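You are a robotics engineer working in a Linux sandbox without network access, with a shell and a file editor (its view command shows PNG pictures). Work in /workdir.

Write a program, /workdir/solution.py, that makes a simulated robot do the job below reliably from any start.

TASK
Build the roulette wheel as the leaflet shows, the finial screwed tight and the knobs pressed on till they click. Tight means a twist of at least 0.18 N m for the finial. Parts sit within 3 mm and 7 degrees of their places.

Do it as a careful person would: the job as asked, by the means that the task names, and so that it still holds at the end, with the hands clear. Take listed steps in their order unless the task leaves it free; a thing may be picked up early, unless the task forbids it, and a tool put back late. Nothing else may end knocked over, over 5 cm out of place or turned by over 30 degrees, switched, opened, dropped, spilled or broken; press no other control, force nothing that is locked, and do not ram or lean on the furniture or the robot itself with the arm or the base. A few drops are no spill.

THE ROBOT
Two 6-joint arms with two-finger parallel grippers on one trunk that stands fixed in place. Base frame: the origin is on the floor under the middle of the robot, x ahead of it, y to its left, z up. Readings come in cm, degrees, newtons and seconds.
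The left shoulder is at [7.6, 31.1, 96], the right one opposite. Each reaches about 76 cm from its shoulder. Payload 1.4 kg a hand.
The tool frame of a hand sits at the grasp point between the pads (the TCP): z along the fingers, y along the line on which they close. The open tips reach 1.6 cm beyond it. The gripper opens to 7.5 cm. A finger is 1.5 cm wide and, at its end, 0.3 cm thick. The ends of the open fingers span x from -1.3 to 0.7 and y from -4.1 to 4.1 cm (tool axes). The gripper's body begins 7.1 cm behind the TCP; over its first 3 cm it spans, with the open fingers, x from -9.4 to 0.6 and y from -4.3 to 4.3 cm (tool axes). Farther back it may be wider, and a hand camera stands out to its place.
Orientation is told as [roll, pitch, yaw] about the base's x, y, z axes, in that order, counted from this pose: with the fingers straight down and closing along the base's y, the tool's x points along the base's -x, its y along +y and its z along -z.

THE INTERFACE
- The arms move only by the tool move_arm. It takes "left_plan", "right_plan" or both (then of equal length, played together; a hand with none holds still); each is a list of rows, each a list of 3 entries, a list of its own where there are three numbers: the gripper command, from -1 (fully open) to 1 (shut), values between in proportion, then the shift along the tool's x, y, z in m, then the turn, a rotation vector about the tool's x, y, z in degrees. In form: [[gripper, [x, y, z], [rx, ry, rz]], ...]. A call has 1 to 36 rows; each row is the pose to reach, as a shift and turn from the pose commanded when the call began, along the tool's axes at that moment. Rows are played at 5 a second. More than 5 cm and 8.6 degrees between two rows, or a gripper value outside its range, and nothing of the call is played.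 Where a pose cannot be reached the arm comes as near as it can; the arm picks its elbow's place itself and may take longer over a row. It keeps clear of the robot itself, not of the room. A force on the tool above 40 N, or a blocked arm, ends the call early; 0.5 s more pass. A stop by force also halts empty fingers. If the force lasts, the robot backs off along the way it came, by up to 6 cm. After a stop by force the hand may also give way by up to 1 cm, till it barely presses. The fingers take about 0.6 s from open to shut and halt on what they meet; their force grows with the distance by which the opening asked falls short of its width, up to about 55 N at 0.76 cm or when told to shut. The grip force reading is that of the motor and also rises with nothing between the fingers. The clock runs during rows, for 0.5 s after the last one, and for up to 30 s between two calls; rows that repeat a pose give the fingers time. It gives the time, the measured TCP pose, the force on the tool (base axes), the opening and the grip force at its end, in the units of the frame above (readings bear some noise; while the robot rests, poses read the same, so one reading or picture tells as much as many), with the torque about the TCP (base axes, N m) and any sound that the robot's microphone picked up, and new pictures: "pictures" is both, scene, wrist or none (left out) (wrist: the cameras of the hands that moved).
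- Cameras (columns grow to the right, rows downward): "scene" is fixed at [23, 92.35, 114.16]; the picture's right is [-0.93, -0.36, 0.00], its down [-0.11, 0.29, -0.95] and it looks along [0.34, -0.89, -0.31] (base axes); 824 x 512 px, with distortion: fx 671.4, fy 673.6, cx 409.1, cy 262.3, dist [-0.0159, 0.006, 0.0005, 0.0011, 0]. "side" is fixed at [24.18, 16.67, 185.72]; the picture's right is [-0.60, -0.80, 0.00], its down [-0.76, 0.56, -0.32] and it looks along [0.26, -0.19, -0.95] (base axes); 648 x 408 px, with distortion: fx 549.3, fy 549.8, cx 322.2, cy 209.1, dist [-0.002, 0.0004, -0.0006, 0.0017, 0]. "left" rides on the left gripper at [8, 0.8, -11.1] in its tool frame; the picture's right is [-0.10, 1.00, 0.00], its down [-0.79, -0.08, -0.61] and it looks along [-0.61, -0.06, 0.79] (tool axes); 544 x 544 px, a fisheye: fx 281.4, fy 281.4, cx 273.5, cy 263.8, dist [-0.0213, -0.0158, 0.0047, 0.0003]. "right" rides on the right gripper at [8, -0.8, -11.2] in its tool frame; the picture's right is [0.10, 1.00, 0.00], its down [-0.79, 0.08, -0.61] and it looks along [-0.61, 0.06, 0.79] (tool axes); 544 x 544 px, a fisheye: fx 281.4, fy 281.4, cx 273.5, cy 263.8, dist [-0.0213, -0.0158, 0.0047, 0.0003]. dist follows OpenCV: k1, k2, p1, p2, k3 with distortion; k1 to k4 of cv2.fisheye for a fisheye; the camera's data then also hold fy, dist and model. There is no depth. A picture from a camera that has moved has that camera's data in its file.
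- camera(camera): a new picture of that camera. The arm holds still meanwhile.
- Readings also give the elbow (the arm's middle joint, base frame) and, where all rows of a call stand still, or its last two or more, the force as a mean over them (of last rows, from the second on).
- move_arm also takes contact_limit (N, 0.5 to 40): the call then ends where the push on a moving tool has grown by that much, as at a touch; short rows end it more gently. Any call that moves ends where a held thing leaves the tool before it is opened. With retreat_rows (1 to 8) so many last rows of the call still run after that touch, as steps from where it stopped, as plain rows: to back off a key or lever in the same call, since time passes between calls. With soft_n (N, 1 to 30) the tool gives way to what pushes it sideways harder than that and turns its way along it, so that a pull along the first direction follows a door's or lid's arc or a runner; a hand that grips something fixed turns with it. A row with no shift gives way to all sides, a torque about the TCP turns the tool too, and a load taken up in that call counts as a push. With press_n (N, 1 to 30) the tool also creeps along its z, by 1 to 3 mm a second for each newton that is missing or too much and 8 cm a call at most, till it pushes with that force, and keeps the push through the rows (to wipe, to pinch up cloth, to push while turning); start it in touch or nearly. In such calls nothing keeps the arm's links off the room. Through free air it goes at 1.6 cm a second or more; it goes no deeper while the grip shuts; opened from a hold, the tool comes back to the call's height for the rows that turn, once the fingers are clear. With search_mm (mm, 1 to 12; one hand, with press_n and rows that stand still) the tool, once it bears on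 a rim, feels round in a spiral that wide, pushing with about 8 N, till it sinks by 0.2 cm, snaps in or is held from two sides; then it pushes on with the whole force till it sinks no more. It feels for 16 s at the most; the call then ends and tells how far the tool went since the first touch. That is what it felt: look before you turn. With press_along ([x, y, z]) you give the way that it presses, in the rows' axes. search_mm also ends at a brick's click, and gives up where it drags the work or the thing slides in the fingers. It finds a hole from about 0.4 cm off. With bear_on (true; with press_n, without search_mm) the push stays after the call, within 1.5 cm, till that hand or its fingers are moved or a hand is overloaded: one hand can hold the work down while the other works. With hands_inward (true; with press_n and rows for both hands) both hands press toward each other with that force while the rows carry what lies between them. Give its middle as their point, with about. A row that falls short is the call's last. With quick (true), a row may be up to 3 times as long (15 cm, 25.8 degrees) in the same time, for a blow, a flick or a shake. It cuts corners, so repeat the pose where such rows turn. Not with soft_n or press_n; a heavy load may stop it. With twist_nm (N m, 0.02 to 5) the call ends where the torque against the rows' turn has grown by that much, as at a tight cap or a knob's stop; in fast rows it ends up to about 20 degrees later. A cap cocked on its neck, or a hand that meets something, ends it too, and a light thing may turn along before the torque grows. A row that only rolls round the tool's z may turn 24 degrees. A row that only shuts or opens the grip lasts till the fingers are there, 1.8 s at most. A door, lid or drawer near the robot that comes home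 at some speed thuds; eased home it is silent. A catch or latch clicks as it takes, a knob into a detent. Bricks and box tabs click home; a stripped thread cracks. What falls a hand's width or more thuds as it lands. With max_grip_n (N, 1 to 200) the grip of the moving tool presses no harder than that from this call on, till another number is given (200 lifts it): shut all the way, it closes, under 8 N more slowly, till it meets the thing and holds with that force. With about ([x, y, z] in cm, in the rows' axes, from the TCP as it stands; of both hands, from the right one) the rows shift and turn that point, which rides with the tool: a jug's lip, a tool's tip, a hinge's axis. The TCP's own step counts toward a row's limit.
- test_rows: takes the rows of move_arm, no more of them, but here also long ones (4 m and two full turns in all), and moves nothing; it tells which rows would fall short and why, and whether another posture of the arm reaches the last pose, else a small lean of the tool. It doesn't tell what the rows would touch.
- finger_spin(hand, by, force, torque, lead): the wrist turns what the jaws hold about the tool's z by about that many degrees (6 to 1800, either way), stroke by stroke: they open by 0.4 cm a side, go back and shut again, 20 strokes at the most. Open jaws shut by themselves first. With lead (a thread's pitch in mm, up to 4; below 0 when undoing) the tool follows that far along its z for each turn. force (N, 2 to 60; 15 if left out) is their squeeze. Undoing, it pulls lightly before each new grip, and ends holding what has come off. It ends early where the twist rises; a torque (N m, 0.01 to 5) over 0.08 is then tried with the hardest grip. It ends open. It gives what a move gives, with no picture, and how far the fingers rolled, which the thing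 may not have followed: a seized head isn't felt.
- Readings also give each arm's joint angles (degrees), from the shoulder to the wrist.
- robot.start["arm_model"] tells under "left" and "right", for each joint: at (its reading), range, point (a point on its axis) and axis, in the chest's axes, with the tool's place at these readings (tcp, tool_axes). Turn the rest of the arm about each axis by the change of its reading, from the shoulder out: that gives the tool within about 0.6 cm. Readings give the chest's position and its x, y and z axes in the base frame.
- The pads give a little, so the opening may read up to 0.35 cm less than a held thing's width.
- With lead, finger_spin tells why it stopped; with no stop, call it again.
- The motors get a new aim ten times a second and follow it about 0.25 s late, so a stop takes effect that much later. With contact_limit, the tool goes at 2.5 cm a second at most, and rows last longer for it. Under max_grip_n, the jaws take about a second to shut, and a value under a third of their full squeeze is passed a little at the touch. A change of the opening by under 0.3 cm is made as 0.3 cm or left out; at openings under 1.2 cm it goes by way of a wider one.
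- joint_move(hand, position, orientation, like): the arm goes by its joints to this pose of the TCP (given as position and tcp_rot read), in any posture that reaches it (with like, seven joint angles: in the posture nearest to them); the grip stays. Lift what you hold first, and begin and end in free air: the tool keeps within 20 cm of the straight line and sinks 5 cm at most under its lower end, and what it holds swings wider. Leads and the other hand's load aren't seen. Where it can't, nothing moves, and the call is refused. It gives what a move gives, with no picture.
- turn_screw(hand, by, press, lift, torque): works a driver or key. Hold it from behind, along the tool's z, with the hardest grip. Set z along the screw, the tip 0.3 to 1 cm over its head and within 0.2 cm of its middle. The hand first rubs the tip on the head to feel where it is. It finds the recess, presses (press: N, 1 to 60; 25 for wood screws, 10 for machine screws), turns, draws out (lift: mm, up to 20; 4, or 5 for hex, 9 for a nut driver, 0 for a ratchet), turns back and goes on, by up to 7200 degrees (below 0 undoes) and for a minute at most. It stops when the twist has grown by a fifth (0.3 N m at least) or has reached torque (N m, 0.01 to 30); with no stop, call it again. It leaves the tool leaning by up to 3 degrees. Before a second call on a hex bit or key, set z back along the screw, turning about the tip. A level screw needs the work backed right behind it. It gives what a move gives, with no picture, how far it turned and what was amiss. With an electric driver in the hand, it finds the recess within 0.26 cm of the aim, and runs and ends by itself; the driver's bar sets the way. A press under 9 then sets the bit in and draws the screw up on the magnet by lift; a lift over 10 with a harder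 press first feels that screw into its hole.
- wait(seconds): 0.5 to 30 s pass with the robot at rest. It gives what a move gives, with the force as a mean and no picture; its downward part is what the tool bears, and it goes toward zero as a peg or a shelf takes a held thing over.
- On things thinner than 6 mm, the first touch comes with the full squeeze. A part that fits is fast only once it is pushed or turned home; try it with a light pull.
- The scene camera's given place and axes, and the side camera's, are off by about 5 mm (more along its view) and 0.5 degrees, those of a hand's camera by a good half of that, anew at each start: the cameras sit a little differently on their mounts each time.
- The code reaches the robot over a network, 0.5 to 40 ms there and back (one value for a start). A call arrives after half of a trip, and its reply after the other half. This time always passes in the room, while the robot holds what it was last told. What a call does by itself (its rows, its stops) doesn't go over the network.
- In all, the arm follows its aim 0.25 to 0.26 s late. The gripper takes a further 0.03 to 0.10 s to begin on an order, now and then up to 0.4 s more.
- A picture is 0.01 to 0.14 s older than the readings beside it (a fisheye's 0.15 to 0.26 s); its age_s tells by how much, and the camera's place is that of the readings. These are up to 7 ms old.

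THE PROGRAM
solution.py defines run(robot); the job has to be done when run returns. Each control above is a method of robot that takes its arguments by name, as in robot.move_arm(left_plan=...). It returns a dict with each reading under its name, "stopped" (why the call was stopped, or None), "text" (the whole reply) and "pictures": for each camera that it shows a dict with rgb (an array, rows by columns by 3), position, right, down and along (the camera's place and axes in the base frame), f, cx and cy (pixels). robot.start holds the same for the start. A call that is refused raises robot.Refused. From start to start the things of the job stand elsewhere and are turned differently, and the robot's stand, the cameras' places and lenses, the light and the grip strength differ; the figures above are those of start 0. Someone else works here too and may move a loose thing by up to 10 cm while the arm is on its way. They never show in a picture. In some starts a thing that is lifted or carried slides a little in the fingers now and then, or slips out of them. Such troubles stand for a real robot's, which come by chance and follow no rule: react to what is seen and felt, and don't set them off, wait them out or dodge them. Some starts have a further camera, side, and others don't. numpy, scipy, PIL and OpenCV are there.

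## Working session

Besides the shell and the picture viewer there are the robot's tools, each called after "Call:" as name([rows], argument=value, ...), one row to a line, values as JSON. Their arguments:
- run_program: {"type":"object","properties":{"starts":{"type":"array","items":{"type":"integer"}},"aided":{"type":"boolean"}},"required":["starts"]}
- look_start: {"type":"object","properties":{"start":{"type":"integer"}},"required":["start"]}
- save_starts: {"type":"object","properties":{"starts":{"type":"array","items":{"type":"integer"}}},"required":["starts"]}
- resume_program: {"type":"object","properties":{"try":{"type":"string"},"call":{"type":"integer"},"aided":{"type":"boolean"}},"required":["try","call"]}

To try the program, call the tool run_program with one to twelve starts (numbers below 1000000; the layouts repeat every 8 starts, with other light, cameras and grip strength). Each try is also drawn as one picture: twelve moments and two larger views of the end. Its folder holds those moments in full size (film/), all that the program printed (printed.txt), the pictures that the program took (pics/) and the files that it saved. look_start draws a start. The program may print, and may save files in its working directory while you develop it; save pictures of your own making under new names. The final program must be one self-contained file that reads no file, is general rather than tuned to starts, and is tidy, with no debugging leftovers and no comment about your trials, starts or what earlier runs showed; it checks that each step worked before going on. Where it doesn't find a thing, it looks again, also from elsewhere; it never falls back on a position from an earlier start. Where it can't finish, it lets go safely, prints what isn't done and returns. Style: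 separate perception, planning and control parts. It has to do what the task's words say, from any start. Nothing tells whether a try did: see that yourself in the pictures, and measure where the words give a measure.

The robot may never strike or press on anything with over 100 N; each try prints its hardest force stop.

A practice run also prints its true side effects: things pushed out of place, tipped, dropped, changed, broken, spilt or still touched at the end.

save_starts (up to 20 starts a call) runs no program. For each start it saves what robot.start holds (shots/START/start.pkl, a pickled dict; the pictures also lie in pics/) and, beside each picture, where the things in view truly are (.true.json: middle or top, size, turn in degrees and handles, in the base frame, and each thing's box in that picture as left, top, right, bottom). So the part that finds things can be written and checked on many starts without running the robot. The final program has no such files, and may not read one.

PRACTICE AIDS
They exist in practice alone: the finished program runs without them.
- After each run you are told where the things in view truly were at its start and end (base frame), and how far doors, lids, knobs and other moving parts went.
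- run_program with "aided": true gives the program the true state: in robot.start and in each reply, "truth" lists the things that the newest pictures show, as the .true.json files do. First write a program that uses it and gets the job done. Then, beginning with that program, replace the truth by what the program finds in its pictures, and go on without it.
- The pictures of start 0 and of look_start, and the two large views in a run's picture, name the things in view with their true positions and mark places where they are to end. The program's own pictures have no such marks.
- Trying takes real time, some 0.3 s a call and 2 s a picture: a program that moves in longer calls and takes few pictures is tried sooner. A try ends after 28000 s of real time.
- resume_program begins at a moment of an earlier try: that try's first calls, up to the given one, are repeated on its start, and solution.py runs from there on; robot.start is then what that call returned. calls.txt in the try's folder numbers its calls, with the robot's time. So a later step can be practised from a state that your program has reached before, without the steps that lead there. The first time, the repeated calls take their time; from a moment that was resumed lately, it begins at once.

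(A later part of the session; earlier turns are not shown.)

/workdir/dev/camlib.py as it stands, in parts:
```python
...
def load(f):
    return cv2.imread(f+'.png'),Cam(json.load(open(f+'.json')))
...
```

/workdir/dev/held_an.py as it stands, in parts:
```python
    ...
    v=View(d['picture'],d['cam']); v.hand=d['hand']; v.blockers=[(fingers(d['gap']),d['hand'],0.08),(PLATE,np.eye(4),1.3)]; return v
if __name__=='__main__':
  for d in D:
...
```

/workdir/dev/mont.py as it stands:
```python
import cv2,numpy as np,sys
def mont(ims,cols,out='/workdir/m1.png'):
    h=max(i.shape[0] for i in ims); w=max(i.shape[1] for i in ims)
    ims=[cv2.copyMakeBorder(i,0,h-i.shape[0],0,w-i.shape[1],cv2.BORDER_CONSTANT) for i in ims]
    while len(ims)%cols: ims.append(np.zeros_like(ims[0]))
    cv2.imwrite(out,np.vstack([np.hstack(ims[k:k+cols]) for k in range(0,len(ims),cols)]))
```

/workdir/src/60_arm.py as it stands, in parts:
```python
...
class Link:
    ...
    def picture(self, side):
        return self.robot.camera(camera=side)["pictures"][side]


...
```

```bash
cd /workdir; cat src/85_turner.py src/90_job.py; cat dev/tail.py dev/build.sh
```

```text
class Turner:
    """Turns the finial, the rotor by it, and the bowl by its rim."""

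    def __init__(self, cell, fitter):
        self.cell, self.world, self.fitter = cell, cell.world, fitter
        self.idle_twist, self.tries = 0.0, 0

    def surround(self, arm, finial, yaw, lean, tipped=np.eye(4)):
        """Brings the open hand round the finial; gives a function from the hand's yaw to its pose there."""
        tracker = Tracker(self.world, finial, spread(0.4, 0.3, 0.8 * DEG, 1 * DEG), tipped @ finial.pose)

        def hand(yaw):
            return frame(tracker.pose[:3, 3], tipped[:3, :3]) @ grasp_pose(A_FINIAL, np.eye(4), yaw, lean)

        space = Space(self.world, arm)
        self.cell.travel(arm, space.highest(hand(yaw), 4.5))
        arm.opening = A_FINIAL.opening + 0.4
        for rise in (4, 1.6, 0):
            arm.settle(space.highest(hand(yaw), rise), 0.12 + 0.1 * rise, 0.15 + 0.1 * rise)
            if not tracker.update(arm.shoot().view()):
                raise Missing(finial)
        return hand, tracker

    @staticmethod
    def grip_finial(arm):
        arm.set_grip(0)
        if abs(arm.gap - A_FINIAL.gap) > 0.3:
            raise Trouble("the fingers have missed the finial")

    def run_down(self, finial):
        """Screws the finial down stroke by stroke, until it must be seated and the rotor turns with it."""
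        stroke = plan_stroke(self.world, self.cell.arms, finial, 130 * DEG)
        arm, ends, twists = stroke.arm, [], []
        note("stroke", arm.side, stroke.lean / DEG, stroke.first / DEG, stroke.last / DEG)
        self.cell.park(arm.other)
        hand, tracker = self.surround(arm, finial, stroke.last, stroke.lean)
        for yaw in (stroke.last, stroke.first):
            arm.follow([hand(between) for between in np.linspace(hand_yaw(arm.hand), yaw, 30)], 2)
            arm.settle(hand(yaw))
            tracker.doubt = tracker.doubt + spread(0.12, 0.04, 0.3 * DEG, 0.1 * DEG)
            tracker.update(arm.shoot().view())
            ends.append(np.r_[yaw, tracker.pose[:3, 3]])
        finial.found_at(tracker.pose)
        steps = np.linspace(ends[1], ends[0], 2 + int(stroke.span / (7.5 * DEG)))
        start = finial.place[2, 3]

        def aims(rows, push=0.0):
            height = finial.place[2, 3] - start - push
            return [arm.aim_for(grasp_pose(A_FINIAL, frame(row[1:] + height * UP), row[0], stroke.lean)) for row in rows]

        turns = (start - FINIAL_TIGHT) / THREAD_PITCH + 1.3
        for _ in range(math.ceil(turns * 2 * math.pi / stroke.span)):
            self.grip_finial(arm)
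            arm.play(aims([*steps, steps[-1]], push=0.3))
            twists.append(arm.twist)
            note("stroke", arm.twist, arm.gap, step_between(hand(stroke.last), arm.hand) / np.repeat([1, DEG], 3))
            lowest = max(FINIAL_TIGHT, finial.place[2, 3] - THREAD_PITCH * stroke.span / (2 * math.pi))
            finial.place = raised(finial.place, lowest - finial.place[2, 3])
            arm.play(aims(steps[-1:]))
            arm.set_grip(A_FINIAL.opening)
            arm.play(aims([*steps[::-1], steps[0]]))
        self.idle_twist = max(0.0, float(np.median(twists)))
        self.cell.rise(arm, 4)

    def tighten(self, finial):
        """Tightens the finial while the other hand holds the rotor down on the bowl."""
        stroke = plan_stroke(self.world, self.cell.arms, finial, 100 * DEG)
        brakes, self.tries = plan_brakes(self.world, stroke, finial), self.tries + 1
        if not brakes:
            raise Trouble("the other hand cannot hold the rotor")
        brake = brakes[3 * (self.tries - 1) % len(brakes)]
        worker, helper, rotor = stroke.arm, stroke.arm.other, finial.on
        self.cell.go(helper, raised(brake.pose, 3), 0)
        seen = Tracker(self.world, rotor, spread(0.6, 0.3, 0.4 * DEG, 1 * DEG))
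        if not seen.update(helper.shoot().view()):
            raise Missing(rotor)
        shift = seen.pose[:3, 3] - rotor.point
        pose, point, tipped = shifted(brake.pose, shift), brake.point + shift, rotor_tipped(rotor, brake.point)
        helper.settle(raised(pose, 0.7), 0.2, 0.3)
        forces = np.linspace(0, min(brake.strength, 14), 5)
        for force in forces[1:]:
            helper.press(raised(pose, -0.4), -force * UP, point)
        note("braking", forces[-1], step_between(pose, helper.hand) / np.repeat([1, DEG], 3))
        try:
            self.world.finial_tight = self.twist_home(finial, brake.stroke, tipped)
            self.cell.rise(worker, 4)
        finally:
            for force in forces[2::-1]:
                helper.press(pose, -force * UP, point)
        self.cell.park(worker)
        self.cell.rise(helper, 3)
        if not self.world.finial_tight:
            raise Trouble("the finial does not come tight")

    def twist_home(self, finial, stroke, tipped):
        """Turns in small steps until the twist is well above what is asked; gives False if it never is."""
        arm, yaws = stroke.arm, np.arange(stroke.first, stroke.last - 0.01, -5 * DEG)
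        hand, _ = self.surround(arm, finial, stroke.first, stroke.lean, tipped)
        for _ in range(12):
            arm.settle(hand(stroke.first))
            self.grip_finial(arm)
            twists = [0.0]
            for yaw in yaws[1:]:
                arm.play([arm.aim_for(hand(yaw))] * 3)
                twists.append(arm.twist - self.idle_twist)
                if min(twists[-2:]) > 0.28 or twists[-1] > 0.42:
                    break
            note("twists", self.idle_twist, np.array(twists))
            arm.relax()
            arm.set_grip(A_FINIAL.opening + 0.4)
            if sorted(twists)[-2] > 0.24 or twists[-1] > 0.42:
                return True
            arm.follow([hand(back) for back in yaws[::-1]], 2)
        return False

    def spin(self, finial, angle):
        """Spins the rotor clockwise by its tight finial."""
        stroke = plan_stroke(self.world, self.cell.arms, finial, angle)
        arm, cross = stroke.arm, self.world.fitted(A_CROSS)[0]
        note("spin", arm.side, angle / DEG, stroke.span / DEG, stroke.lean / DEG)
        self.cell.park(arm.other)
        hand, _ = self.surround(arm, finial, stroke.first, stroke.lean)
        self.grip_finial(arm)
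        arm.follow([hand(yaw) for yaw in np.linspace(stroke.first, stroke.last, 30)], 2)
        arm.set_grip(A_FINIAL.opening)
        cross.place = swung(cross.place, cross.place[:3, 3], -stroke.span)
        self.cell.rise(arm, 4)

    def find_cross(self):
        """Sees how the cross, with the knobs that it has so far, is turned."""
        cross, shape = self.world.fitted(A_CROSS)[0], cross_with_knobs(self.world.filled(A_KNOB))
        arm = min(self.cell.arms, key=lambda arm: length(cross.point - arm.model.base))
        doubt, blockers = spread(0.4, 0.3, 0.5 * DEG, 30 * DEG), as_blockers(self.world.fitted(A_FINIAL), 0.05)
        for pose in close_poses(Space(self.world, arm), cross, 4):
            self.cell.go(arm, pose, OPEN)
            view = arm.shoot().view()
            matches = [locate(view, shape, swung(cross.pose, cross.point, quarter * DEG), doubt, blockers,
                              np.arange(-45, 45, 5) * DEG) for quarter in (0, 90, 180, 270)]
            match = max(matches, key=lambda match: match.score + 0.04 * (match is matches[0]))
            note("cross", np.array([m.score for m in matches]), step_between(cross.pose, match.pose) / np.repeat([1, DEG], 3))
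            if match.score > 0.72:
                cross.found_at(match.pose)
                return
        raise Missing(self.world.bowl)

    def shift_bowl(self, shift):
        """Takes the bowl by its rim and slides it."""
        arm, bowl = shift.arm, self.world.bowl
        note("shift", arm.side, shift.bearing / DEG, shift.way, step_between(bowl.pose, shift.goal) / np.repeat([1, DEG], 3))
        tracker = Tracker(self.world, bowl, spread(0.5, 0.3, 0.4 * DEG, 2 * DEG))
        self.cell.go(arm, raised(rim_pose(bowl.pose, shift.bearing, shift.way), 3), RIM_OPENING)
        self.fitter.look(arm, tracker)
        pose = rim_pose(bowl.pose, shift.bearing, shift.way)
        hold = inverse(bowl.pose) @ pose
        arm.settle(pose, 0.25, 0.25)
        arm.set_grip(0)
        if not 1.5 < arm.gap < 2.5:
            raise Trouble("the fingers have missed the bowl's rim")
        goal = shifted(shift.goal, (bowl.point[2] - shift.goal[2, 3]) * UP)
        arm.follow([place @ hold for place in line_between(bowl.pose, goal, 0.5, 2 * DEG)], 0.8)
        arm.relax()
        arm.set_grip(RIM_OPENING)
        moved = arm.hand @ inverse(hold)
        bowl.place = upright((*moved[:2, 3], self.world.height), yaw_of(moved))
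        self.cell.rise(arm, 4)
        self.cell.seek_bowl()
class Job:
    """Builds the wheel in the leaflet's order, and picks up the thread again after a setback."""

    MOST_SETBACKS, MOST_SHIFTS = 20, 10

    def __init__(self, robot):
        self.cell = Cell(robot)
        self.world, self.arms = self.cell.world, self.cell.arms
        self.fitter = Fitter(self.cell)
        self.turner, self.seeker = Turner(self.cell, self.fitter), Seeker(self.cell)
        self.setbacks = self.shifts = 0
        self.cross_seen = False

    def build(self):
        if self.world.bowl is None:
            self.cell.survey()
        trouble = None
        while self.world.still_to_fit() or not self.world.finial_tight:
            mark(self)
            try:
                if trouble:
                    trouble, cause = None, trouble
                    self.recover(cause)
                self.advance()
            except Trouble as new:
                note("TROUBLE", new, where())
                trouble, self.setbacks = new, self.setbacks + 1
                if self.setbacks > self.MOST_SETBACKS:
                    raise

    def advance(self):
        """Does the next piece of work."""
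        kind = (self.world.still_to_fit() + [A_KNOB])[0]
        holder = next((arm for arm in self.arms if arm.grip), None)
        if holder:
            self.finish_carry(holder)
        elif kind is not A_DEFLECTOR and not middle_is_handy(self.world, self.arms) and self.draw_bowl_in():
            pass
        elif kind is A_KNOB and not self.world.finial_tight:
            self.screw()
        elif kind is not A_KNOB or self.present_pin():
            self.fetch(kind)

    def fetch(self, kind):
        """Takes a loose part toward its seat, unless the bowl has to be moved or the part stood up first."""
        loose = self.world.loose(kind)
        if not loose:
            return self.seeker.search_table(kind)
        plan = cheapest(plan_righting(self.world, self.arms, part) for part in loose if part.fallen)
        if not plan.take:
            plan = plan_carry(self.world, self.arms, kind, 0.5)
            if kind is A_DEFLECTOR and plan.cost > FAIR_COST and any(part.on for part in loose) and self.turn_slots_near():
                return
            plan = plan if plan.take else plan_carry(self.world, self.arms, kind, -0.05)
        if not plan.take:
            raise Missing(loose[0], "is where no arm can take it from")
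        note("PLAN", kind.name, plan.take.arm.side, "%.1f" % plan.cost, "lean %.0f yaws %.0f %.0f" % (hand_lean(plan.take.pose) / DEG, hand_yaw(plan.take.pose) / DEG, hand_yaw(plan.put.pose) / DEG), plan.take.thing.point[:2], plan.put.thing.point)
        self.attempt(self.fitter.take, plan.take)
        self.attempt(self.fitter.put, plan.put)

    def attempt(self, action, grasp):
        """Takes or puts a part; a pose of the hand at which that fails is shunned from then on."""
        try:
            action(grasp)
        except Trouble:
            self.world.failed_poses.append(grasp.pose)
            raise

    def finish_carry(self, arm):
        """Brings a part that is already in a hand to a seat, or else back to where it can be gripped anew."""
        grip, tries = arm.grip, arm.grip.setbacks
        grip.setbacks += 1
        seats = self.world.open_seats(grip.kind) if tries < 2 and not grip.home.fallen else []
        places = bare_places(self.world, grip.kind, [arm], arm.hand[:3, 3], 12)
        for choice in (seats, [grip.home] if grip.home.on and tries < 3 else [], places[tries % 3::3], [grip.home]):
            grasp = plan_put(self.world, arm, choice)
            if grasp:
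                return self.attempt(self.fitter.put, grasp)
        raise Trouble(f"there is no place to put the {grip.kind.name}")

    def shift_bowl(self, awkwardness, turns):
        shift = plan_shift(self.world, self.arms, awkwardness, turns) if self.shifts < self.MOST_SHIFTS else None
        if shift:
            self.shifts += 1
            self.turner.shift_bowl(shift)
        return shift is not None

    def turn_slots_near(self):
        part = self.world.loose(A_DEFLECTOR)[0]
        arm = min(self.arms, key=lambda arm: length(part.root.point - arm.model.base))
        return self.shift_bowl(slots_awkwardness(arm, self.world.open_seats(A_DEFLECTOR)), np.arange(-60, 61, 15) * DEG)

    def draw_bowl_in(self):
        parts = [thing.point for thing in self.world.loose(A_KNOB)] or [self.world.bowl.point]
        worker = min(self.arms, key=lambda arm: length(np.mean(parts + [self.world.bowl.point] * 4, axis=0) - arm.model.base))
        return self.shift_bowl(middle_awkwardness(worker), np.array([0, -15, 15]) * DEG)

    def screw(self):
        finial, self.cross_seen = self.world.fitted(A_FINIAL)[0], False
        if finial.place[2, 3] > FINIAL_TIGHT + 0.01:
            self.turner.run_down(finial)
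        else:
            self.turner.tighten(finial)

    def present_pin(self):
        """Gives True once the cross has been seen with an empty pin where a hand can press hard enough."""
        if not self.cross_seen:
            self.turner.find_cross()
            self.cross_seen = True
        angle = plan_spin(self.world, self.arms)
        if angle:
            self.cross_seen = False
            self.turner.spin(self.world.fitted(A_FINIAL)[0], angle)
        return not angle

    def back_off(self):
        """Takes both hands off the work; a part that is held stays held."""
        for arm in sorted(self.arms, key=lambda arm: -arm.hand[2, 3]):
            if not arm.parked:
                self.cell.get_clear(arm)

    def recover(self, trouble):
        """Brings what is known up to date after a setback."""
        self.back_off()
        self.cross_seen = False
        if not isinstance(trouble, Missing):
            return
        thing = trouble.thing
        if thing.root is self.world.bowl:
            self.cell.seek_bowl()
        elif thing.kind is A_TRAY:
            self.seeker.take_stock()
        else:
            self.world.things = [other for other in self.world.things if other is not thing]
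            self.seeker.find(thing.kind, thing.point)

    def stand_down(self):
        """Puts down what is held and takes the hands clear."""
        for arm in self.arms:
            for _ in range(2):
                try:
                    if arm.grip:
                        arm.grip.setbacks = 2
                        self.finish_carry(arm)
                    self.cell.park(arm)
                except Trouble:
                    with suppress(Trouble):
                        self.back_off()

    def left_undone(self):
        undone = [kind.name for kind in self.world.still_to_fit()]
        return undone + ["tightening the finial"] * (not self.world.finial_tight)


def run(robot):
    job = Job(robot)
    try:
        job.build()
    except Trouble as trouble:
        print(f"Stopped, as {trouble}. Not done: {', '.join(job.left_undone())}.")
    else:
        print("The wheel is built.")
    job.stand_down()

# ---------------- dev harness ----------------
import pickle, os, time, traceback, copy, sys, glob
np.set_printoptions(precision=2,suppress=True,linewidth=200)
LOG=[]; T0=time.time(); BASE=[0]; SHOTLOG=[]
def note(*a,quiet=False):
    s=' '.join(('%.2f'%x if isinstance(x,float) else str(x)) for x in a)
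    with open('quiet.txt' if quiet else 'notes.txt','a') as f: f.write('[%d %.0fs] '%(BASE[0]+len(LOG),time.time()-T0)+s+'\n')
def where(): return ' <'.join('%s:%d'%(f.name,f.lineno) for f in traceback.extract_tb(sys.exc_info()[2])[::-1][:5])
class Recorder:
    def __init__(s,robot): s._r=robot; s.start=robot.start; s.Refused=robot.Refused
    def __getattr__(s,name):
        if name.startswith('_'): raise AttributeError(name)
        f=getattr(s._r,name)
        def call(**kw):
            try: rep=f(**kw)
            except s.Refused as e: note('REFUSED',e); raise
            keep={k:v for k,v in rep.items() if k not in('scene','side','left','right')}
            LOG.append(name)
            with open('log.pkl','ab') as g: pickle.dump((name,kw,keep),g)
            if rep.get('stopped'): note('STOPPED',name,rep['stopped'])
            if rep.get('heard'): note('HEARD',rep['heard'])
            for l in rep['text'].split('\n'):
                if 'out of reach' in l: note('SHORT',l[:200])
            return rep
        return call
def named():
    N={id(v):k for k,v in globals().items() if isinstance(v,(Shape,Lathe,Convex,Kind)) or (isinstance(v,type) and v.__module__==__name__)}
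    return N
def mark(job):
    N=named()
    class Pick(pickle.Pickler):
        def persistent_id(s,o): return 'robot' if isinstance(o,Recorder) else N.get(id(o))
    n=BASE[0]+len(LOG); T=job.world.table; keep=T.points; T.points=None
    with open('ck_%d.pkl'%n,'wb') as f: Pick(f).dump(job)
    T.points=keep
def restore(path,robot):
    class U(pickle.Unpickler):
        def persistent_load(s,k): return robot if k=='robot' else globals()[k]
    job=U(open(path,'rb')).load(); T=job.world.table; T.points=T.place(np.dstack(np.meshgrid(*map(np.arange,T.SIZE)))); return job
real_run=run
def run(robot):
    r=Recorder(robot); pickle.dump(robot.start,open('log.pkl','wb'))
    try:
        if robot.start.get('time',0)>0.5 and RESUME:
            t=robot.start['time']; path=[p for p in RESUME if abs(restore('../'+p,r).cell.link.reply['time']-t)<1.5 or len(RESUME)==1][0]
            job=restore('../'+path,r); BASE[0]=int(path.split('_')[-1][:-4]); keep=Job
            globals()['Job']=lambda robot:job; job.MOST_SETBACKS=job.setbacks+MORE
            if 'main' in globals(): return main(job)
        else: Job.MOST_SETBACKS=MORE
        real_run(r); note('END')
    except Exception: note(traceback.format_exc()); print(traceback.format_exc()[-600:])
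RESUME=[]; MORE=10
def keep_dev(world,views,point,kind):
    N=named()
    class Pick(pickle.Pickler):
        def persistent_id(s,o): return N.get(id(o))
    V=[copy.copy(v) for v in views]
    for v in V:
        for k in ('tones','edge_maps','oddness'): v.__dict__.pop(k,None)
    T=world.table; keep=T.points; T.points=None
    with open('seek_%d.pkl'%(BASE[0]+len(LOG)),'wb') as f: Pick(f).dump((world,V,point,kind))
    T.points=keep
def drops(plan):
    """plan: {kind name: [fraction of the carry, or None, for each carry of that kind]}"""
    real=Cell.travel; done=[]
    def travel(self,arm,pose,floor=0.0):
        g=arm.grip
        if g and not any(g is d for d in done) and not g.home.fallen and plan.get(g.kind.name):
            done.append(g); f=plan[g.kind.name].pop(0)
            if f is not None:
                path=Space(self.world,arm,floor=floor,margin=0.3).route(arm.hand,pose,arm.gap,g)
                d=np.cumsum([length(b[:3,3]-a[:3,3]) for a,b in zip([arm.hand]+path,path)]); k=max(1,int(np.searchsorted(d,f*d[-1])))
                arm.follow(path[:k],3.0); note('DROP',g.kind.name,f,(arm.hand@g.pose)[:3,3])
                arm.opening=arm.gap+0.8; arm.grip=None; arm.follow(path[k:k+3] or path[-1:],3.0); arm.set_grip(0)
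                raise Missing(Thing(g.kind,arm.hand@g.pose),'was dropped on purpose')
        return real(self,arm,pose,floor)
    Cell.travel=travel
#!/bin/bash
# usage: build.sh [extra code]   (dev build)
cd /workdir; (for f in src/*.py; do cat $f; echo; echo; done; cat dev/tail.py; echo "$1") > solution.py; python -m py_compile solution.py
```

```bash
cd /workdir; . dev/w.sh; cat dev/w.sh; grep -n "" runs/046_start146/notes.txt | sed -n '/\[3[2-9][0-9] /,/\[52[0-9] /p' | cut -c1-200 | head -70
```

```text
w () 
{ 
    awk -v a=$2 -v b=$3 '{n=substr($1,2)+0; if(n>=a&&n<=b)print}' runs/$1/notes.txt | grep -v -E "\] (spot|large|hole)" | cut -c1-170
}
194:[323 440s] see rotor 0.88 0.77 [ 0.03 -0.03 -0.02  0.24 -0.15 -0.01]
195:[323 440s] confirm turret 0.83 0.94 [ 0.1   0.01 -0.05  0.24  0.48 -0.  ]
196:[323 440s] PLAN cross right 0.0 lean 10 yaws 26 -3 [44.28 -8.1 ] [ 34.2  -31.54  83.93]
197:[326 444s] see cross 0.84 0.87 [ 0.04  0.08  0.28  0.01  0.04 -0.01]
198:[328 446s] see cross 0.85 0.75 [ 0.05 -0.05  0.    0.    0.13 -0.11]
199:[331 448s] see cross 0.92 0.71 [-0.06  0.11  0.    0.03  0.12  0.11]
200:[332 449s] closed cross 2.17 [ 0.   -0.09 -0.09]
201:[334 451s] held 0.90 0.58 [ 0.05  0.01 -0.01 -0.27  0.72  0.1 ]
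202:[337 456s] held 0.93 0.58 [ 0.05  0.01 -0.01 -0.91  0.45  0.18]
203:[337 456s] see rotor 0.90 0.74 [-0.03 -0.09  0.03 -0.55 -0.06 -0.06]
204:[339 459s] held 0.92 0.58 [ 0.06  0.01 -0.02 -0.73  0.64  0.21]
205:[339 459s] see rotor 0.90 0.63 [ 0.05  0.07 -0.01  0.   -0.22  0.05]
206:[341 462s] enter cross 1.99 [ 0.1 -0. ] 5
207:[342 465s] enter cross 0.31 [-0.06  0.06] 5
208:[343 467s] entered cross 0.14 [ 0.07 -0.03] 5
209:[347 471s] see rotor 0.88 0.74 [-0.04 -0.02 -0.01  0.    0.17 -0.03]
210:[347 471s] confirm cross 0.91 0.75 [-0.01  0.02  0.14  0.2   0.05 -0.32]
211:[347 472s] PLAN finial right 4.0 lean -20 yaws -8 -3 [19.17  0.38] [ 34.22 -31.56  85.85]
212:[350 475s] see finial 0.72 1.00 [-0.06  0.35  0.42  0.18  0.17 -0.01]
213:[352 477s] see finial 0.54 1.00 [ 0.02  0.03  0.03 -0.02  0.29  0.13]
214:[354 479s] see finial 0.46 1.00 [-0.    0.06 -0.05 -0.12 -0.16 -0.02]
215:[354 479s] TROUBLE the finial is not where it was look:2463 <approach:2490 <take:2496 <attempt:2870 <fetch:2864
216:[369 499s] marks [[19.36, -0.03, 74.16, 0.48], [21.11, 16.47, 74.16, 0.39], [20.86, 12.72, 74.16, 0.39], [31.61, -10.28, 74.16, 0.38], [16.86, 8.22, 74.16, 0.3]]
217:[379 515s] stray finial [19.36 -0.03 74.16] [19.07  0.78 74.68] [ 0.01 -0.01  1.  ] [0.74 0.74 0.71 0.75 0.62 0.6  0.61 0.64]
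218:[379 516s] PLAN finial right 4.4 lean -20 yaws 7 -3 [19.07  0.78] [ 34.22 -31.56  85.85]
219:[382 519s] see finial 0.78 1.00 [ 0.01 -0.11  0.11  0.14  0.33  0.04]
220:[384 521s] see finial 0.65 1.00 [0.   0.04 0.05 0.03 0.28 0.14]
221:[386 523s] see finial 0.48 1.00 [-0.06 -0.02  0.06  0.11  0.02 -0.05]
222:[386 523s] TROUBLE the finial is not where it was look:2463 <approach:2490 <take:2496 <attempt:2870 <fetch:2864
223:[401 540s] marks [[19.33, 0.17, 74.16, 0.47], [21.08, 16.17, 74.16, 0.39], [31.58, -10.33, 74.16, 0.38], [16.83, 8.17, 74.16, 0.32], [32.08, 6.17, 74.16, 0.26]]
224:[410 553s] stray finial [19.33  0.17 74.16] [19.06  0.34 73.96] [ 0.01 -0.01  1.  ] [0.81 0.8  0.81 0.8  0.62 0.6  0.6  0.62]
225:[410 553s] PLAN finial right 5.8 lean -20 yaws -23 -3 [19.06  0.34] [ 34.22 -31.56  85.85]
226:[414 559s] see finial 0.93 1.00 [0.06 0.4  0.69 0.17 0.18 0.  ]
227:[416 561s] see finial 0.72 1.00 [0.03 0.06 0.06 0.15 0.14 0.05]
228:[418 563s] see finial 0.48 1.00 [-0.    0.    0.04 -0.05  0.08  0.08]
229:[418 563s] TROUBLE the finial is not where it was look:2463 <approach:2490 <take:2496 <attempt:2870 <fetch:2864
230:[433 578s] marks [[19.4, 0.05, 74.16, 0.47], [21.15, 17.05, 74.16, 0.39], [20.9, 13.05, 74.16, 0.38], [31.65, -10.45, 74.16, 0.38], [16.65, 8.3, 74.16, 0.33]]
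231:[442 590s] stray finial [19.4   0.05 74.16] [19.08  0.33 73.94] [-0.   -0.01  1.  ] [0.82 0.82 0.84 0.82 0.6  0.64 0.59 0.64]
232:[442 591s] PLAN finial right 6.3 lean -5 yaws 7 -3 [19.08  0.33] [ 34.22 -31.56  85.85]
233:[446 598s] see finial 0.94 1.00 [ 0.02  0.47  0.74  0.02  0.05 -0.  ]
234:[449 601s] see finial 0.51 1.00 [ 0.19 -0.06  0.08  0.03 -0.09 -0.  ]
235:[449 601s] TROUBLE the finial is not where it was look:2463 <approach:2475 <take:2496 <attempt:2870 <fetch:2864
236:[464 618s] marks [[19.35, 0.05, 74.16, 0.47], [21.1, 17.55, 74.16, 0.39], [31.6, -10.45, 74.16, 0.38], [16.85, 8.3, 74.16, 0.3], [32.1, 6.3, 74.16, 0.26]]
237:[473 631s] stray finial [19.35  0.05 74.16] [19.    0.32 73.93] [ 0.   -0.01  1.  ] [0.82 0.81 0.81 0.82 0.6  0.59 0.59 0.59]
238:[473 632s] PLAN finial right 6.3 lean -5 yaws -8 -3 [19.    0.32] [ 34.22 -31.56  85.85]
239:[477 639s] see finial 0.95 1.00 [ 0.05  0.51  0.74 -0.08 -0.06 -0.  ]
240:[480 643s] see finial 0.49 1.00 [ 0.01 -0.02  0.01 -0.01 -0.03  0.01]
241:[480 643s] TROUBLE the finial is not where it was look:2463 <approach:2475 <take:2496 <attempt:2870 <fetch:2864
242:[495 659s] marks [[19.3, 0.08, 74.16, 0.47], [21.05, 16.83, 74.16, 0.39], [31.55, -10.42, 74.16, 0.37], [16.8, 8.58, 74.16, 0.31], [32.3, 6.33, 74.16, 0.27]]
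243:[504 672s] stray finial [19.3   0.08 74.16] [19.02  0.33 73.91] [-0.   -0.01  1.  ] [0.81 0.81 0.8  0.81 0.63 0.6  0.54 0.63]
244:[504 674s] PLAN finial left 8.2 lean -5 yaws -21 -36 [19.02  0.33] [34.   10.   74.16]
245:[507 679s] see finial 0.93 1.00 [-0.03 -0.    0.04  0.12  0.19 -0.02]
246:[510 683s] see finial 0.84 1.00 [ 0.    0.11  0.08 -0.11  0.18  0.09]
247:[513 685s] hidden finial
248:[515 687s] hidden finial
249:[517 689s] hidden finial
250:[518 689s] closed finial 2.49 [ 0.02 -0.02  0.03]
251:[523 696s] held 0.95 0.73 [ 0.09 -0.    0.11  0.1   0.34  0.01]
```

```bash
cd /workdir; awk -F'[][ ]' '$2>=440' runs/046_start147/notes.txt | grep -E "stroke|twists|braking|TROUB|enter|confirm|PLAN|see fin" | cut -c1-170 | head -110
```

```text
[448 594s] entered finial 0.07 [0.18 0.07] 5
[453 604s] confirm finial 0.92 1.00 [-0.06 -0.03  0.1  -0.52 -0.28 -0.  ]
[453 604s] stroke right 10.00 65.70 -64.30
[456 607s] see finial 0.90 1.00 [ 0.17  0.07  0.06 -0.15 -0.23  0.  ]
[458 609s] see finial 0.87 1.00 [ 0.05 -0.04 -0.02  0.12 -0.22  0.  ]
[461 612s] see finial 0.92 1.00 [0.04 0.01 0.   0.05 0.01 0.  ]
[465 615s] see finial 0.92 1.00 [-0.02  0.03 -0.   -0.04  0.26  0.  ]
[468 618s] see finial 0.90 1.00 [ 0.01  0.07 -0.02 -0.32 -0.03  0.  ]
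[470 625s] stroke 0.07 2.49 [ 0.01 -0.09 -0.06 -0.07 -0.08  0.52]
[475 635s] stroke 0.01 2.52 [-0.09 -0.02 -0.08 -0.22 -0.03  0.99]
[480 645s] stroke 0.03 2.49 [-0.02 -0.08 -0.13 -0.39 -0.12  0.78]
[485 654s] stroke 0.07 2.46 [-0.15  0.05 -0.23  0.   -0.04  1.02]
[490 663s] stroke 0.04 2.46 [-0.1   0.08 -0.24  0.2  -0.17  0.66]
[495 673s] stroke 0.07 2.46 [-0.07 -0.05 -0.23 -0.17 -0.12  0.71]
[500 683s] stroke 0.00 2.46 [-0.08 -0.15 -0.27 -0.44 -0.25  0.7 ]
[505 692s] stroke 0.04 2.49 [-0.07 -0.02 -0.32 -0.45 -0.25  1.  ]
[510 703s] stroke 0.04 2.49 [-0.07  0.04 -0.33 -0.44 -0.25  1.1 ]
[515 713s] stroke 0.03 2.49 [-0.09 -0.04 -0.46 -0.45 -0.25  1.1 ]
[520 724s] stroke 0.06 2.46 [-0.1  -0.03 -0.47 -0.57 -0.21  0.97]
[525 735s] stroke 0.06 2.46 [-0.09  0.01 -0.53 -0.12 -0.21  0.73]
[530 747s] stroke 0.00 2.46 [-0.08  0.03 -0.7  -0.03 -0.39  0.67]
[535 759s] stroke 0.04 2.46 [-0.16 -0.08 -0.66 -0.48 -0.17  0.78]
[540 771s] stroke 0.07 2.49 [-0.09  0.05 -0.7  -0.4  -0.34  1.01]
[545 783s] stroke 0.02 2.52 [-0.09  0.01 -0.75 -0.14 -0.44  0.96]
[550 795s] stroke 0.06 2.49 [-0.14 -0.01 -0.71 -0.36 -0.21  1.  ]
[555 808s] stroke 0.07 2.46 [-0.02 -0.06 -0.82 -0.28 -0.61  0.87]
[560 819s] stroke 0.09 2.43 [ 0.04  0.01 -0.79 -0.22 -0.69  0.79]
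[565 830s] stroke 0.11 2.46 [-0.03  0.08 -0.8  -0.19 -0.57  1.07]
[580 852s] braking 7.70 [-0.1   0.35 -0.9   1.39 -0.05 -0.18]
[583 861s] see finial 0.88 1.00 [-0.24 -0.34 -0.08  0.28 -0.21  0.01]
[585 865s] see finial 0.90 1.00 [ 0.04 -0.01 -0.03  0.4  -0.18  0.  ]
[589 875s] see finial 0.89 1.00 [ 0.07  0.11  0.08  0.05 -0.2   0.  ]
[601 895s] twists 0.05 [ 0.    0.05  0.04 -0.01 -0.03 -0.05 -0.03 -0.01  0.02  0.    0.02]
[617 923s] twists 0.05 [ 0.    0.02  0.02  0.    0.    0.02  0.02 -0.03  0.    0.04  0.03]
[632 949s] twists 0.05 [ 0.    0.05  0.03 -0.02  0.05 -0.01  0.02  0.01  0.06  0.    0.02]
[647 973s] twists 0.05 [ 0.    0.05  0.11  0.08  0.03  0.02  0.02  0.01 -0.01  0.    0.01]
[663 999s] twists 0.05 [ 0.    0.07  0.07  0.06  0.05 -0.01  0.    0.02  0.    0.03  0.04]
[678 1024s] twists 0.05 [ 0.    0.09  0.09  0.02 -0.02  0.02  0.03 -0.01  0.01  0.    0.04]
[694 1052s] twists 0.05 [ 0.    0.09  0.07  0.04  0.02  0.    0.01 -0.01 -0.01 -0.02  0.03]
[709 1076s] twists 0.05 [0.   0.09 0.05 0.06 0.   0.01 0.03 0.   0.   0.01 0.02]
[724 1096s] twists 0.05 [0.   0.04 0.07 0.03 0.01 0.   0.03 0.03 0.03 0.02 0.  ]
[739 1120s] twists 0.05 [ 0.    0.03  0.08  0.03  0.01  0.   -0.01  0.01  0.02  0.03 -0.03]
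[754 1142s] twists 0.05 [ 0.    0.04  0.05 -0.03  0.02  0.02  0.01  0.02  0.01  0.01 -0.01]
[770 1167s] twists 0.05 [ 0.    0.    0.03 -0.01  0.03 -0.03  0.05 -0.05 -0.02 -0.01 -0.03]
[779 1184s] TROUBLE the finial does not come tight tighten:2731 <screw:2909 <advance:2846 <build:2830
[790 1201s] braking 7.71 [-0.07  0.41 -0.88  2.03 -0.13 -0.12]
[794 1210s] see finial 0.89 1.00 [ 0.01 -0.37 -0.12  1.05 -0.35  0.1 ]
[796 1215s] see finial 0.87 1.00 [ 0.03  0.04  0.06 -0.05 -0.18  0.  ]
[799 1223s] see finial 0.89 1.00 [0.04 0.04 0.01 0.15 0.02 0.01]
[811 1244s] twists 0.05 [ 0.    0.04  0.01  0.04  0.05  0.   -0.03 -0.02  0.04  0.   -0.02]
[826 1272s] twists 0.05 [ 0.   -0.01  0.01 -0.01  0.04  0.06  0.04 -0.01  0.01  0.05  0.02]
[841 1298s] twists 0.05 [ 0.    0.04  0.01 -0.03  0.01  0.01  0.03 -0.02  0.    0.03  0.02]
[856 1322s] twists 0.05 [ 0.    0.03 -0.03  0.05  0.02  0.08  0.02  0.02  0.02  0.04 -0.03]
[872 1351s] twists 0.05 [0.   0.01 0.03 0.08 0.04 0.05 0.07 0.01 0.05 0.01 0.03]
[887 1376s] twists 0.05 [0.   0.04 0.13 0.16 0.05 0.12 0.09 0.04 0.06 0.04 0.11]
[902 1401s] twists 0.05 [0.   0.08 0.1  0.   0.06 0.03 0.08 0.07 0.08 0.01 0.04]
[917 1426s] twists 0.05 [0.   0.05 0.12 0.11 0.08 0.13 0.13 0.15 0.1  0.11 0.09]
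[933 1455s] twists 0.05 [0.   0.01 0.03 0.12 0.06 0.04 0.09 0.   0.05 0.07 0.05]
[948 1477s] twists 0.05 [ 0.   -0.01  0.04  0.06  0.05  0.04  0.06  0.03  0.05  0.03  0.06]
[963 1503s] twists 0.05 [ 0.    0.02  0.06  0.03  0.08  0.03 -0.02  0.04  0.1   0.08  0.03]
[978 1528s] twists 0.05 [0.   0.03 0.05 0.   0.1  0.1  0.09 0.07 0.03 0.03 0.  ]
[987 1543s] TROUBLE the finial does not come tight tighten:2731 <screw:2909 <advance:2846 <build:2830
[997 1557s] braking 8.56 [-0.2   0.41 -1.07  1.53  0.4  -0.07]
[1001 1566s] see finial 0.90 1.00 [-0.09 -0.17 -0.06  0.51 -0.25  0.06]
[1003 1569s] see finial 0.86 1.00 [ 0.07 -0.02  0.01 -0.24 -0.28  0.01]
[1005 1573s] see finial 0.84 1.00 [ 0.04  0.05  0.01 -0.02 -0.01 -0.  ]
[1014 1586s] twists 0.05 [0.   0.1  0.14 0.19 0.27 0.26 0.29 0.32]
[1027 1607s] PLAN knob right 0.0 lean 10 yaws 43 3 [34.24 -3.36] [ 35.41 -28.22  85.05]
[1046 1631s] enter knob 0.51 [ 0.03 -0.11] 1
[1047 1633s] entered knob -0.03 [ 0.09 -0.06] 1
[1057 1652s] PLAN knob right 0.0 lean 10 yaws 56 -7 [27.37  1.51] [ 38.42 -33.75  85.08]
[1081 1680s] enter knob 0.51 [ 0.   -0.04] 1
[1082 1683s] entered knob 0.06 [-0.02 -0.03] 1
[1092 1700s] PLAN knob right 0.6 lean 15 yaws 49 38 [41.1   9.79] [ 40.96 -25.07  85.  ]
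[1130 1742s] enter knob 0.51 [0.   0.07] 1
[1131 1744s] entered knob 0.03 [0.06 0.01] 1
[1141 1762s] PLAN knob right 1.5 lean 20 yaws 41 74 [47.76  5.99] [ 44.18 -30.57  84.97]
[1160 1789s] enter knob 0.57 [ 0.09 -0.02] 1
[1161 1799s] entered knob 0.17 [-0.01  0.09] 0
```

```bash
cd /workdir; grep -E "brak" runs/046_start147/notes.txt | cut -c1-150 | head -20; for s in 141 142 143 144 145 146; do grep -E "braking|twists" runs/046_start$s/notes.txt | cut -c1-150; done; ls runs/046_start147 | head -30; ls runs/046_start147/pics | sed -n '1,3p;100,104p'; ls runs/046_start147/film; cat dev/lib.py | head -60
```

```text
[569 835s] brake 0 -90 30 1.15 9.13 9.45
[569 836s] brake -50 -90 40 3.35 7.70 9.58
[580 852s] braking 7.70 [-0.1   0.35 -0.9   1.39 -0.05 -0.18]
[781 1186s] brake 0 -90 30 1.15 9.13 9.45
[781 1187s] brake -50 -90 40 3.35 7.70 9.58
[790 1201s] braking 7.71 [-0.07  0.41 -0.88  2.03 -0.13 -0.12]
[989 1545s] brake 0 -90 30 1.15 9.13 9.45
[989 1546s] brake -50 -90 40 3.35 7.70 9.58
[997 1557s] braking 8.56 [-0.2   0.41 -1.07  1.53  0.4  -0.07]
[503 752s] braking 9.69 [-0.26  0.51 -1.14  1.23  0.73 -0.04]
[522 784s] twists 0.06 [0.   0.08 0.09 0.12 0.17 0.2  0.23 0.23 0.27 0.24 0.3 ]
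[571 863s] braking 14.00 [-0.6   0.56 -1.12  1.25  1.35  0.15]
[591 901s] twists 0.05 [0.   0.09 0.12 0.11 0.14 0.17 0.22 0.28 0.26 0.33 0.3 ]
[541 791s] braking 9.62 [-0.19  0.43 -1.1   1.12  0.32  0.07]
[562 828s] twists 0.06 [0.   0.05 0.04 0.07 0.14 0.2  0.19 0.14 0.21 0.17 0.14]
[577 854s] twists 0.06 [0.   0.12 0.18 0.27 0.26 0.24 0.26 0.25 0.14 0.12 0.26]
[603 862s] braking 10.97 [-0.44 -0.46 -1.16 -1.19  1.12  0.16]
[623 901s] twists 0.05 [0.   0.08 0.11 0.11 0.19 0.25 0.24 0.21 0.17 0.21 0.25]
[596 912s] braking 14.00 [-0.58  0.51 -1.05  1.46  1.18  0.13]
[617 952s] twists 0.08 [0.   0.02 0.1  0.12 0.2  0.22 0.18 0.21 0.21 0.2  0.22]
[625 966s] twists 0.08 [0.   0.21 0.33 0.33]
[674 984s] braking 9.02 [-0.13  0.64 -0.97  1.69  0.33  0.15]
[695 1026s] twists 0.04 [0.   0.06 0.1  0.13 0.12 0.15 0.21 0.21 0.21 0.26 0.25]
calls.txt
ck_1022.pkl
ck_104.pkl
ck_1057.pkl
ck_1092.pkl
ck_1141.pkl
ck_126.pkl
ck_148.pkl
ck_170.pkl
ck_192.pkl
ck_218.pkl
ck_241.pkl
ck_263.pkl
ck_286.pkl
ck_309.pkl
ck_320.pkl
ck_363.pkl
ck_381.pkl
ck_407.pkl
ck_429.pkl
ck_453.pkl
ck_569.pkl
ck_71.pkl
ck_779.pkl
ck_85.pkl
ck_987.pkl
film
film.png
log.pkl
notes.txt
000_left.json
000_left.png
000_right.json
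1166_right.png
1173_right.json
1173_right.png
117_left.json
117_left.png
00_0s.png
01_47s.png
02_124s.png
03_205s.png
04_336s.png
05_517s.png
06_792s.png
07_978s.png
08_1208s.png
09_1488s.png
10_1928s.png
11_2280s.png
"""loads src modules into one namespace for dev scripts"""
import glob,os,pickle,sys,time
for _f in sorted(glob.glob('/workdir/src/*.py')): exec(compile(open(_f).read(),_f,'exec'),globals())
np.set_printoptions(precision=2,suppress=True,linewidth=200)
from mont import mont
def crop(view,P,r,size=400,matches=(),gamma=0.7):
    u=view.project(np.array(P,float)); h=2*r*281/length(view.eye-P); s=size/h
    M=np.array([[s,0,size/2-s*u[0]],[0,s,size/2-s*u[1]]])
    im=cv2.warpAffine((255*(view.rgb[:,:,::-1]/255.)**gamma).astype(np.uint8),M,(size,size),flags=cv2.INTER_CUBIC)
    for m in matches:
        if m.outline is None: continue
        px=view.project(carry(m.pose,m.outline.rows[:,:3])) @M[:,:2].T+M[:,2]
        for p,w in zip(px,m.weights): cv2.circle(im,tuple(np.round(p*8).astype(int)),12,(0,0,255) if w>.4 else (255,0,0),-1,cv2.LINE_AA,3)
        cv2.putText(im,'%.2f'%m.score,(2,14),0,.5,(255,255,255))
    return im
BASES={'left':np.array([6,30,96.]),'right':np.array([6,-30,96.])}
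def read_pose_(rep,side): return frame(rep[side+'_position'],Rotation.from_euler('xyz',rep[side+'_tcp_rot'],degrees=True).as_matrix()@HAND_DOWN)
def cam_pose_(pic):
    u,_,vt=np.linalg.svd(np.array([pic['right'],pic['down'],pic['along']],float).T); return frame(pic['position'],u@vt)
def logpics(run,tag=None): return [e for e in pickle.load(open(f'/workdir/runs/{run}/log.pkl','rb')) if e['kind']=='pic' and (tag is None or e['tag']==tag)]
import traceback
def note(*a,quiet=False): print(*a)
def load_ck(run,name,robot=None):
    class U(pickle.Unpickler):
        def persistent_load(s,k): return robot if k=='robot' else globals()[k]
    return U(open(f'/workdir/runs/{run}/ck_{name}.pkl','rb')).load()
def load_log(run):
    f=open(f'/workdir/runs/{run}/log.pkl','rb'); first=pickle.load(f)
    if not isinstance(first,dict): return first
    L=[]
    while True:
        try: L.append(pickle.load(f))
        except Exception: return first,L
class ReplayEnd(Exception): pass
class Replay:
    class Refused(Exception): pass
    def __init__(s,run,at=0):
        s.start,s.log=load_log(run); s.i=at
    def __getattr__(s,name):
        if name.startswith('_'): raise AttributeError(name)
        def call(**kw):
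            if s.i>=len(s.log) or s.log[s.i][0]!=name: raise ReplayEnd((s.i,name))
            s.i+=1; return s.log[s.i-1][2]
        return call
import json
KINDS={'bowl':A_BOWL,'bearing':A_BEARING,'rotor':A_ROTOR,'turret':A_TURRET,'cross':A_CROSS,'deflector':A_DEFLECTOR,'finial':A_FINIAL,'knob':A_KNOB}
def tpose(t): return upright([*t['centre'][:2],t['foot_top_z'][0]],t['yaw']*DEG)
def true_things(k):
    seen={}
    for f in glob.glob(f'/workdir/shots/{k}/pics/*.true.json')+glob.glob(f'/workdir/shots/{k}/*.true.json'):
        j=json.load(open(f)); j=j if isinstance(j,list) else [v for v in j.values() if isinstance(v,list)][0]
        for t in j: seen[(t['name'],tuple(t['centre']))]=t
    T=[Thing(KINDS[t['name'].split()[-1]],tpose(t)) for t in seen.values()]
    d=[t.pose for t in T if t.kind is A_DEFLECTOR]; m=np.mean([p[:3,3] for p in d],0); m[2]=74
    return T+[Thing(A_TRAY,upright(m,yaw_of(d[0])))]
def ideal(side): return ArmModel(BASES[side],frame((8,.8 if side=='left' else -.8,-11.1)),None)
def load_survey(r):
    d=pickle.load(open('/workdir/dev/surveys.pkl','rb'))[r]; M=[]
    for b,m,e in d['models']: M.append(ArmModel(b,m,d['shots'][0][1])); M[-1].errors=e
    shots=[Shot(M[k],p,j,g) for k,p,j,g in d['shots']]
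```

```bash
cd /workdir; ls runs/046_start147/pics | grep -E "^(57|58|59|78|79|99|100)[0-9]_.*png"; ls runs/046_start146/pics | grep -E "^(35|44|47|48)[0-9]_.*png"; cat dev/mont.py; python - <<'E'
import sys; sys.path.insert(0,'dev')
from PIL import Image
import glob
def m(files,out,n=3):
    ims=[Image.open(f).convert('RGB') for f in files]; w,h=ims[0].size
    M=Image.new('RGB',(w*n,h*((len(ims)+n-1)//n)))
    for k,i in enumerate(ims): M.paste(i,(w*(k%n),h*(k//n)))
    M.save(out)
P='runs/046_start147/pics/'
fs=sorted(glob.glob(P+'58[0-9]_*.png'))[-1:]+sorted(glob.glob(P+'79[0-9]_*.png'))[-1:]+sorted(glob.glob(P+'100[0-9]_*.png'))[-1:]
P='runs/046_start146/pics/'
fs+=sorted(glob.glob(P+'35[0-9]_*.png'))[:3]
print(fs); m(fs,'/tmp/a.png')
E
```

```text
351_right.png
354_right.png
357_right.png
359_right.png
443_left.png
446_left.png
449_left.png
470_right.png
477_left.png
480_left.png
483_left.png
486_left.png
489_left.png
import cv2,numpy as np,sys
def mont(ims,cols,out='/workdir/m1.png'):
    h=max(i.shape[0] for i in ims); w=max(i.shape[1] for i in ims)
    ims=[cv2.copyMakeBorder(i,0,h-i.shape[0],0,w-i.shape[1],cv2.BORDER_CONSTANT) for i in ims]
    while len(ims)%cols: ims.append(np.zeros_like(ims[0]))
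    cv2.imwrite(out,np.vstack([np.hstack(ims[k:k+cols]) for k in range(0,len(ims),cols)]))
['runs/046_start146/pics/351_right.png', 'runs/046_start146/pics/354_right.png', 'runs/046_start146/pics/357_right.png']
```

View /tmp/a.png

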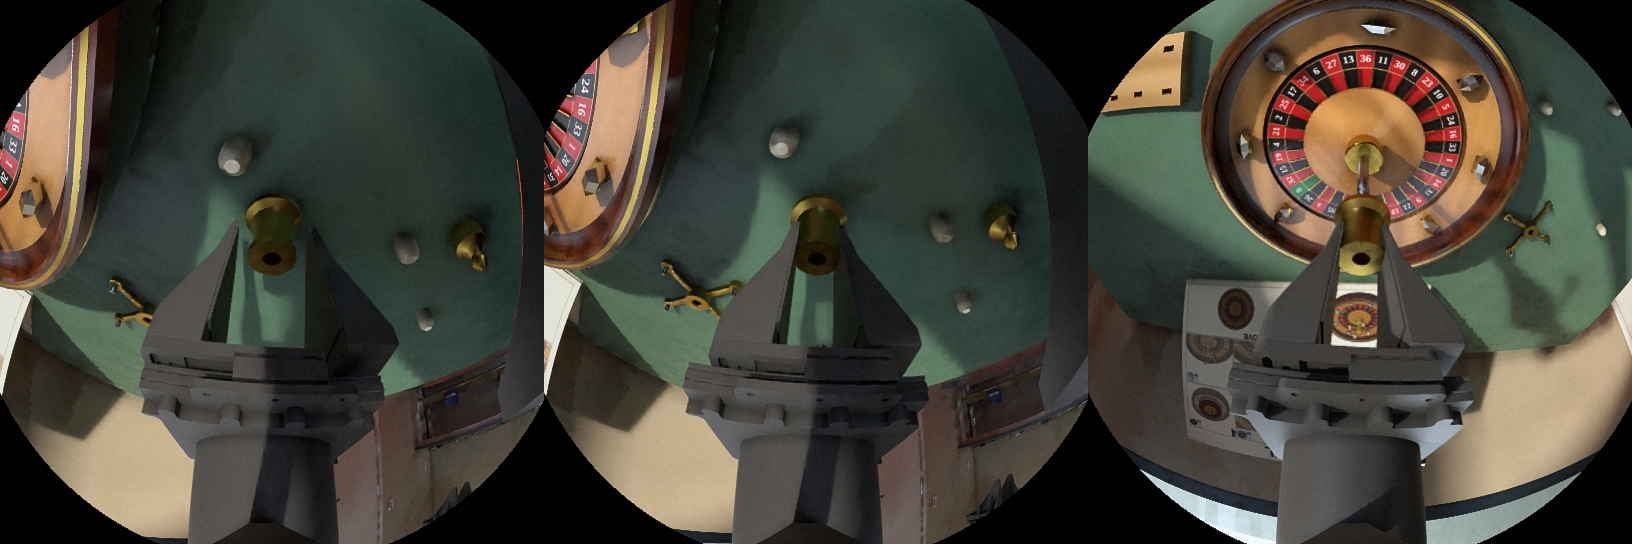

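```bash
cd /workdir/dev; cat > lp.py <<'E'
# usage: lp.py run:call ... [cols]  -> montage of logged pictures (the last picture at or before each call)
import sys,pickle,numpy as np,cv2
from mont import mont
def pics(run,calls):
    f=open(f'/workdir/runs/{run}/log.pkl','rb'); pickle.load(f); out={}; k=0; last=None
    while k<max(calls):
        try: n,kw,rep=pickle.load(f)
        except Exception: break
        k+=1
        if n=='camera': last=list(rep['pictures'].values())[0]['rgb']
        if k in calls: out[k]=last
    return [out[c] for c in calls]
if __name__=='__main__':
    ims=[]
    for a in sys.argv[1:]:
        run,c=a.split(':'); run=run.replace('_','_start'); c=[int(x) for x in c.split(',')]
        for k,im in zip(c,pics(run,c)):
            im=(255*(im[:400,:,::-1]/255.)**0.75).astype(np.uint8).copy(); cv2.putText(im,str(k),(4,16),0,.6,(255,255,255)); ims.append(im)
    mont(ims,3)
E
python lp.py 046_147:589,799,1005 046_146:350,354,449
```

```text
(no output)
```

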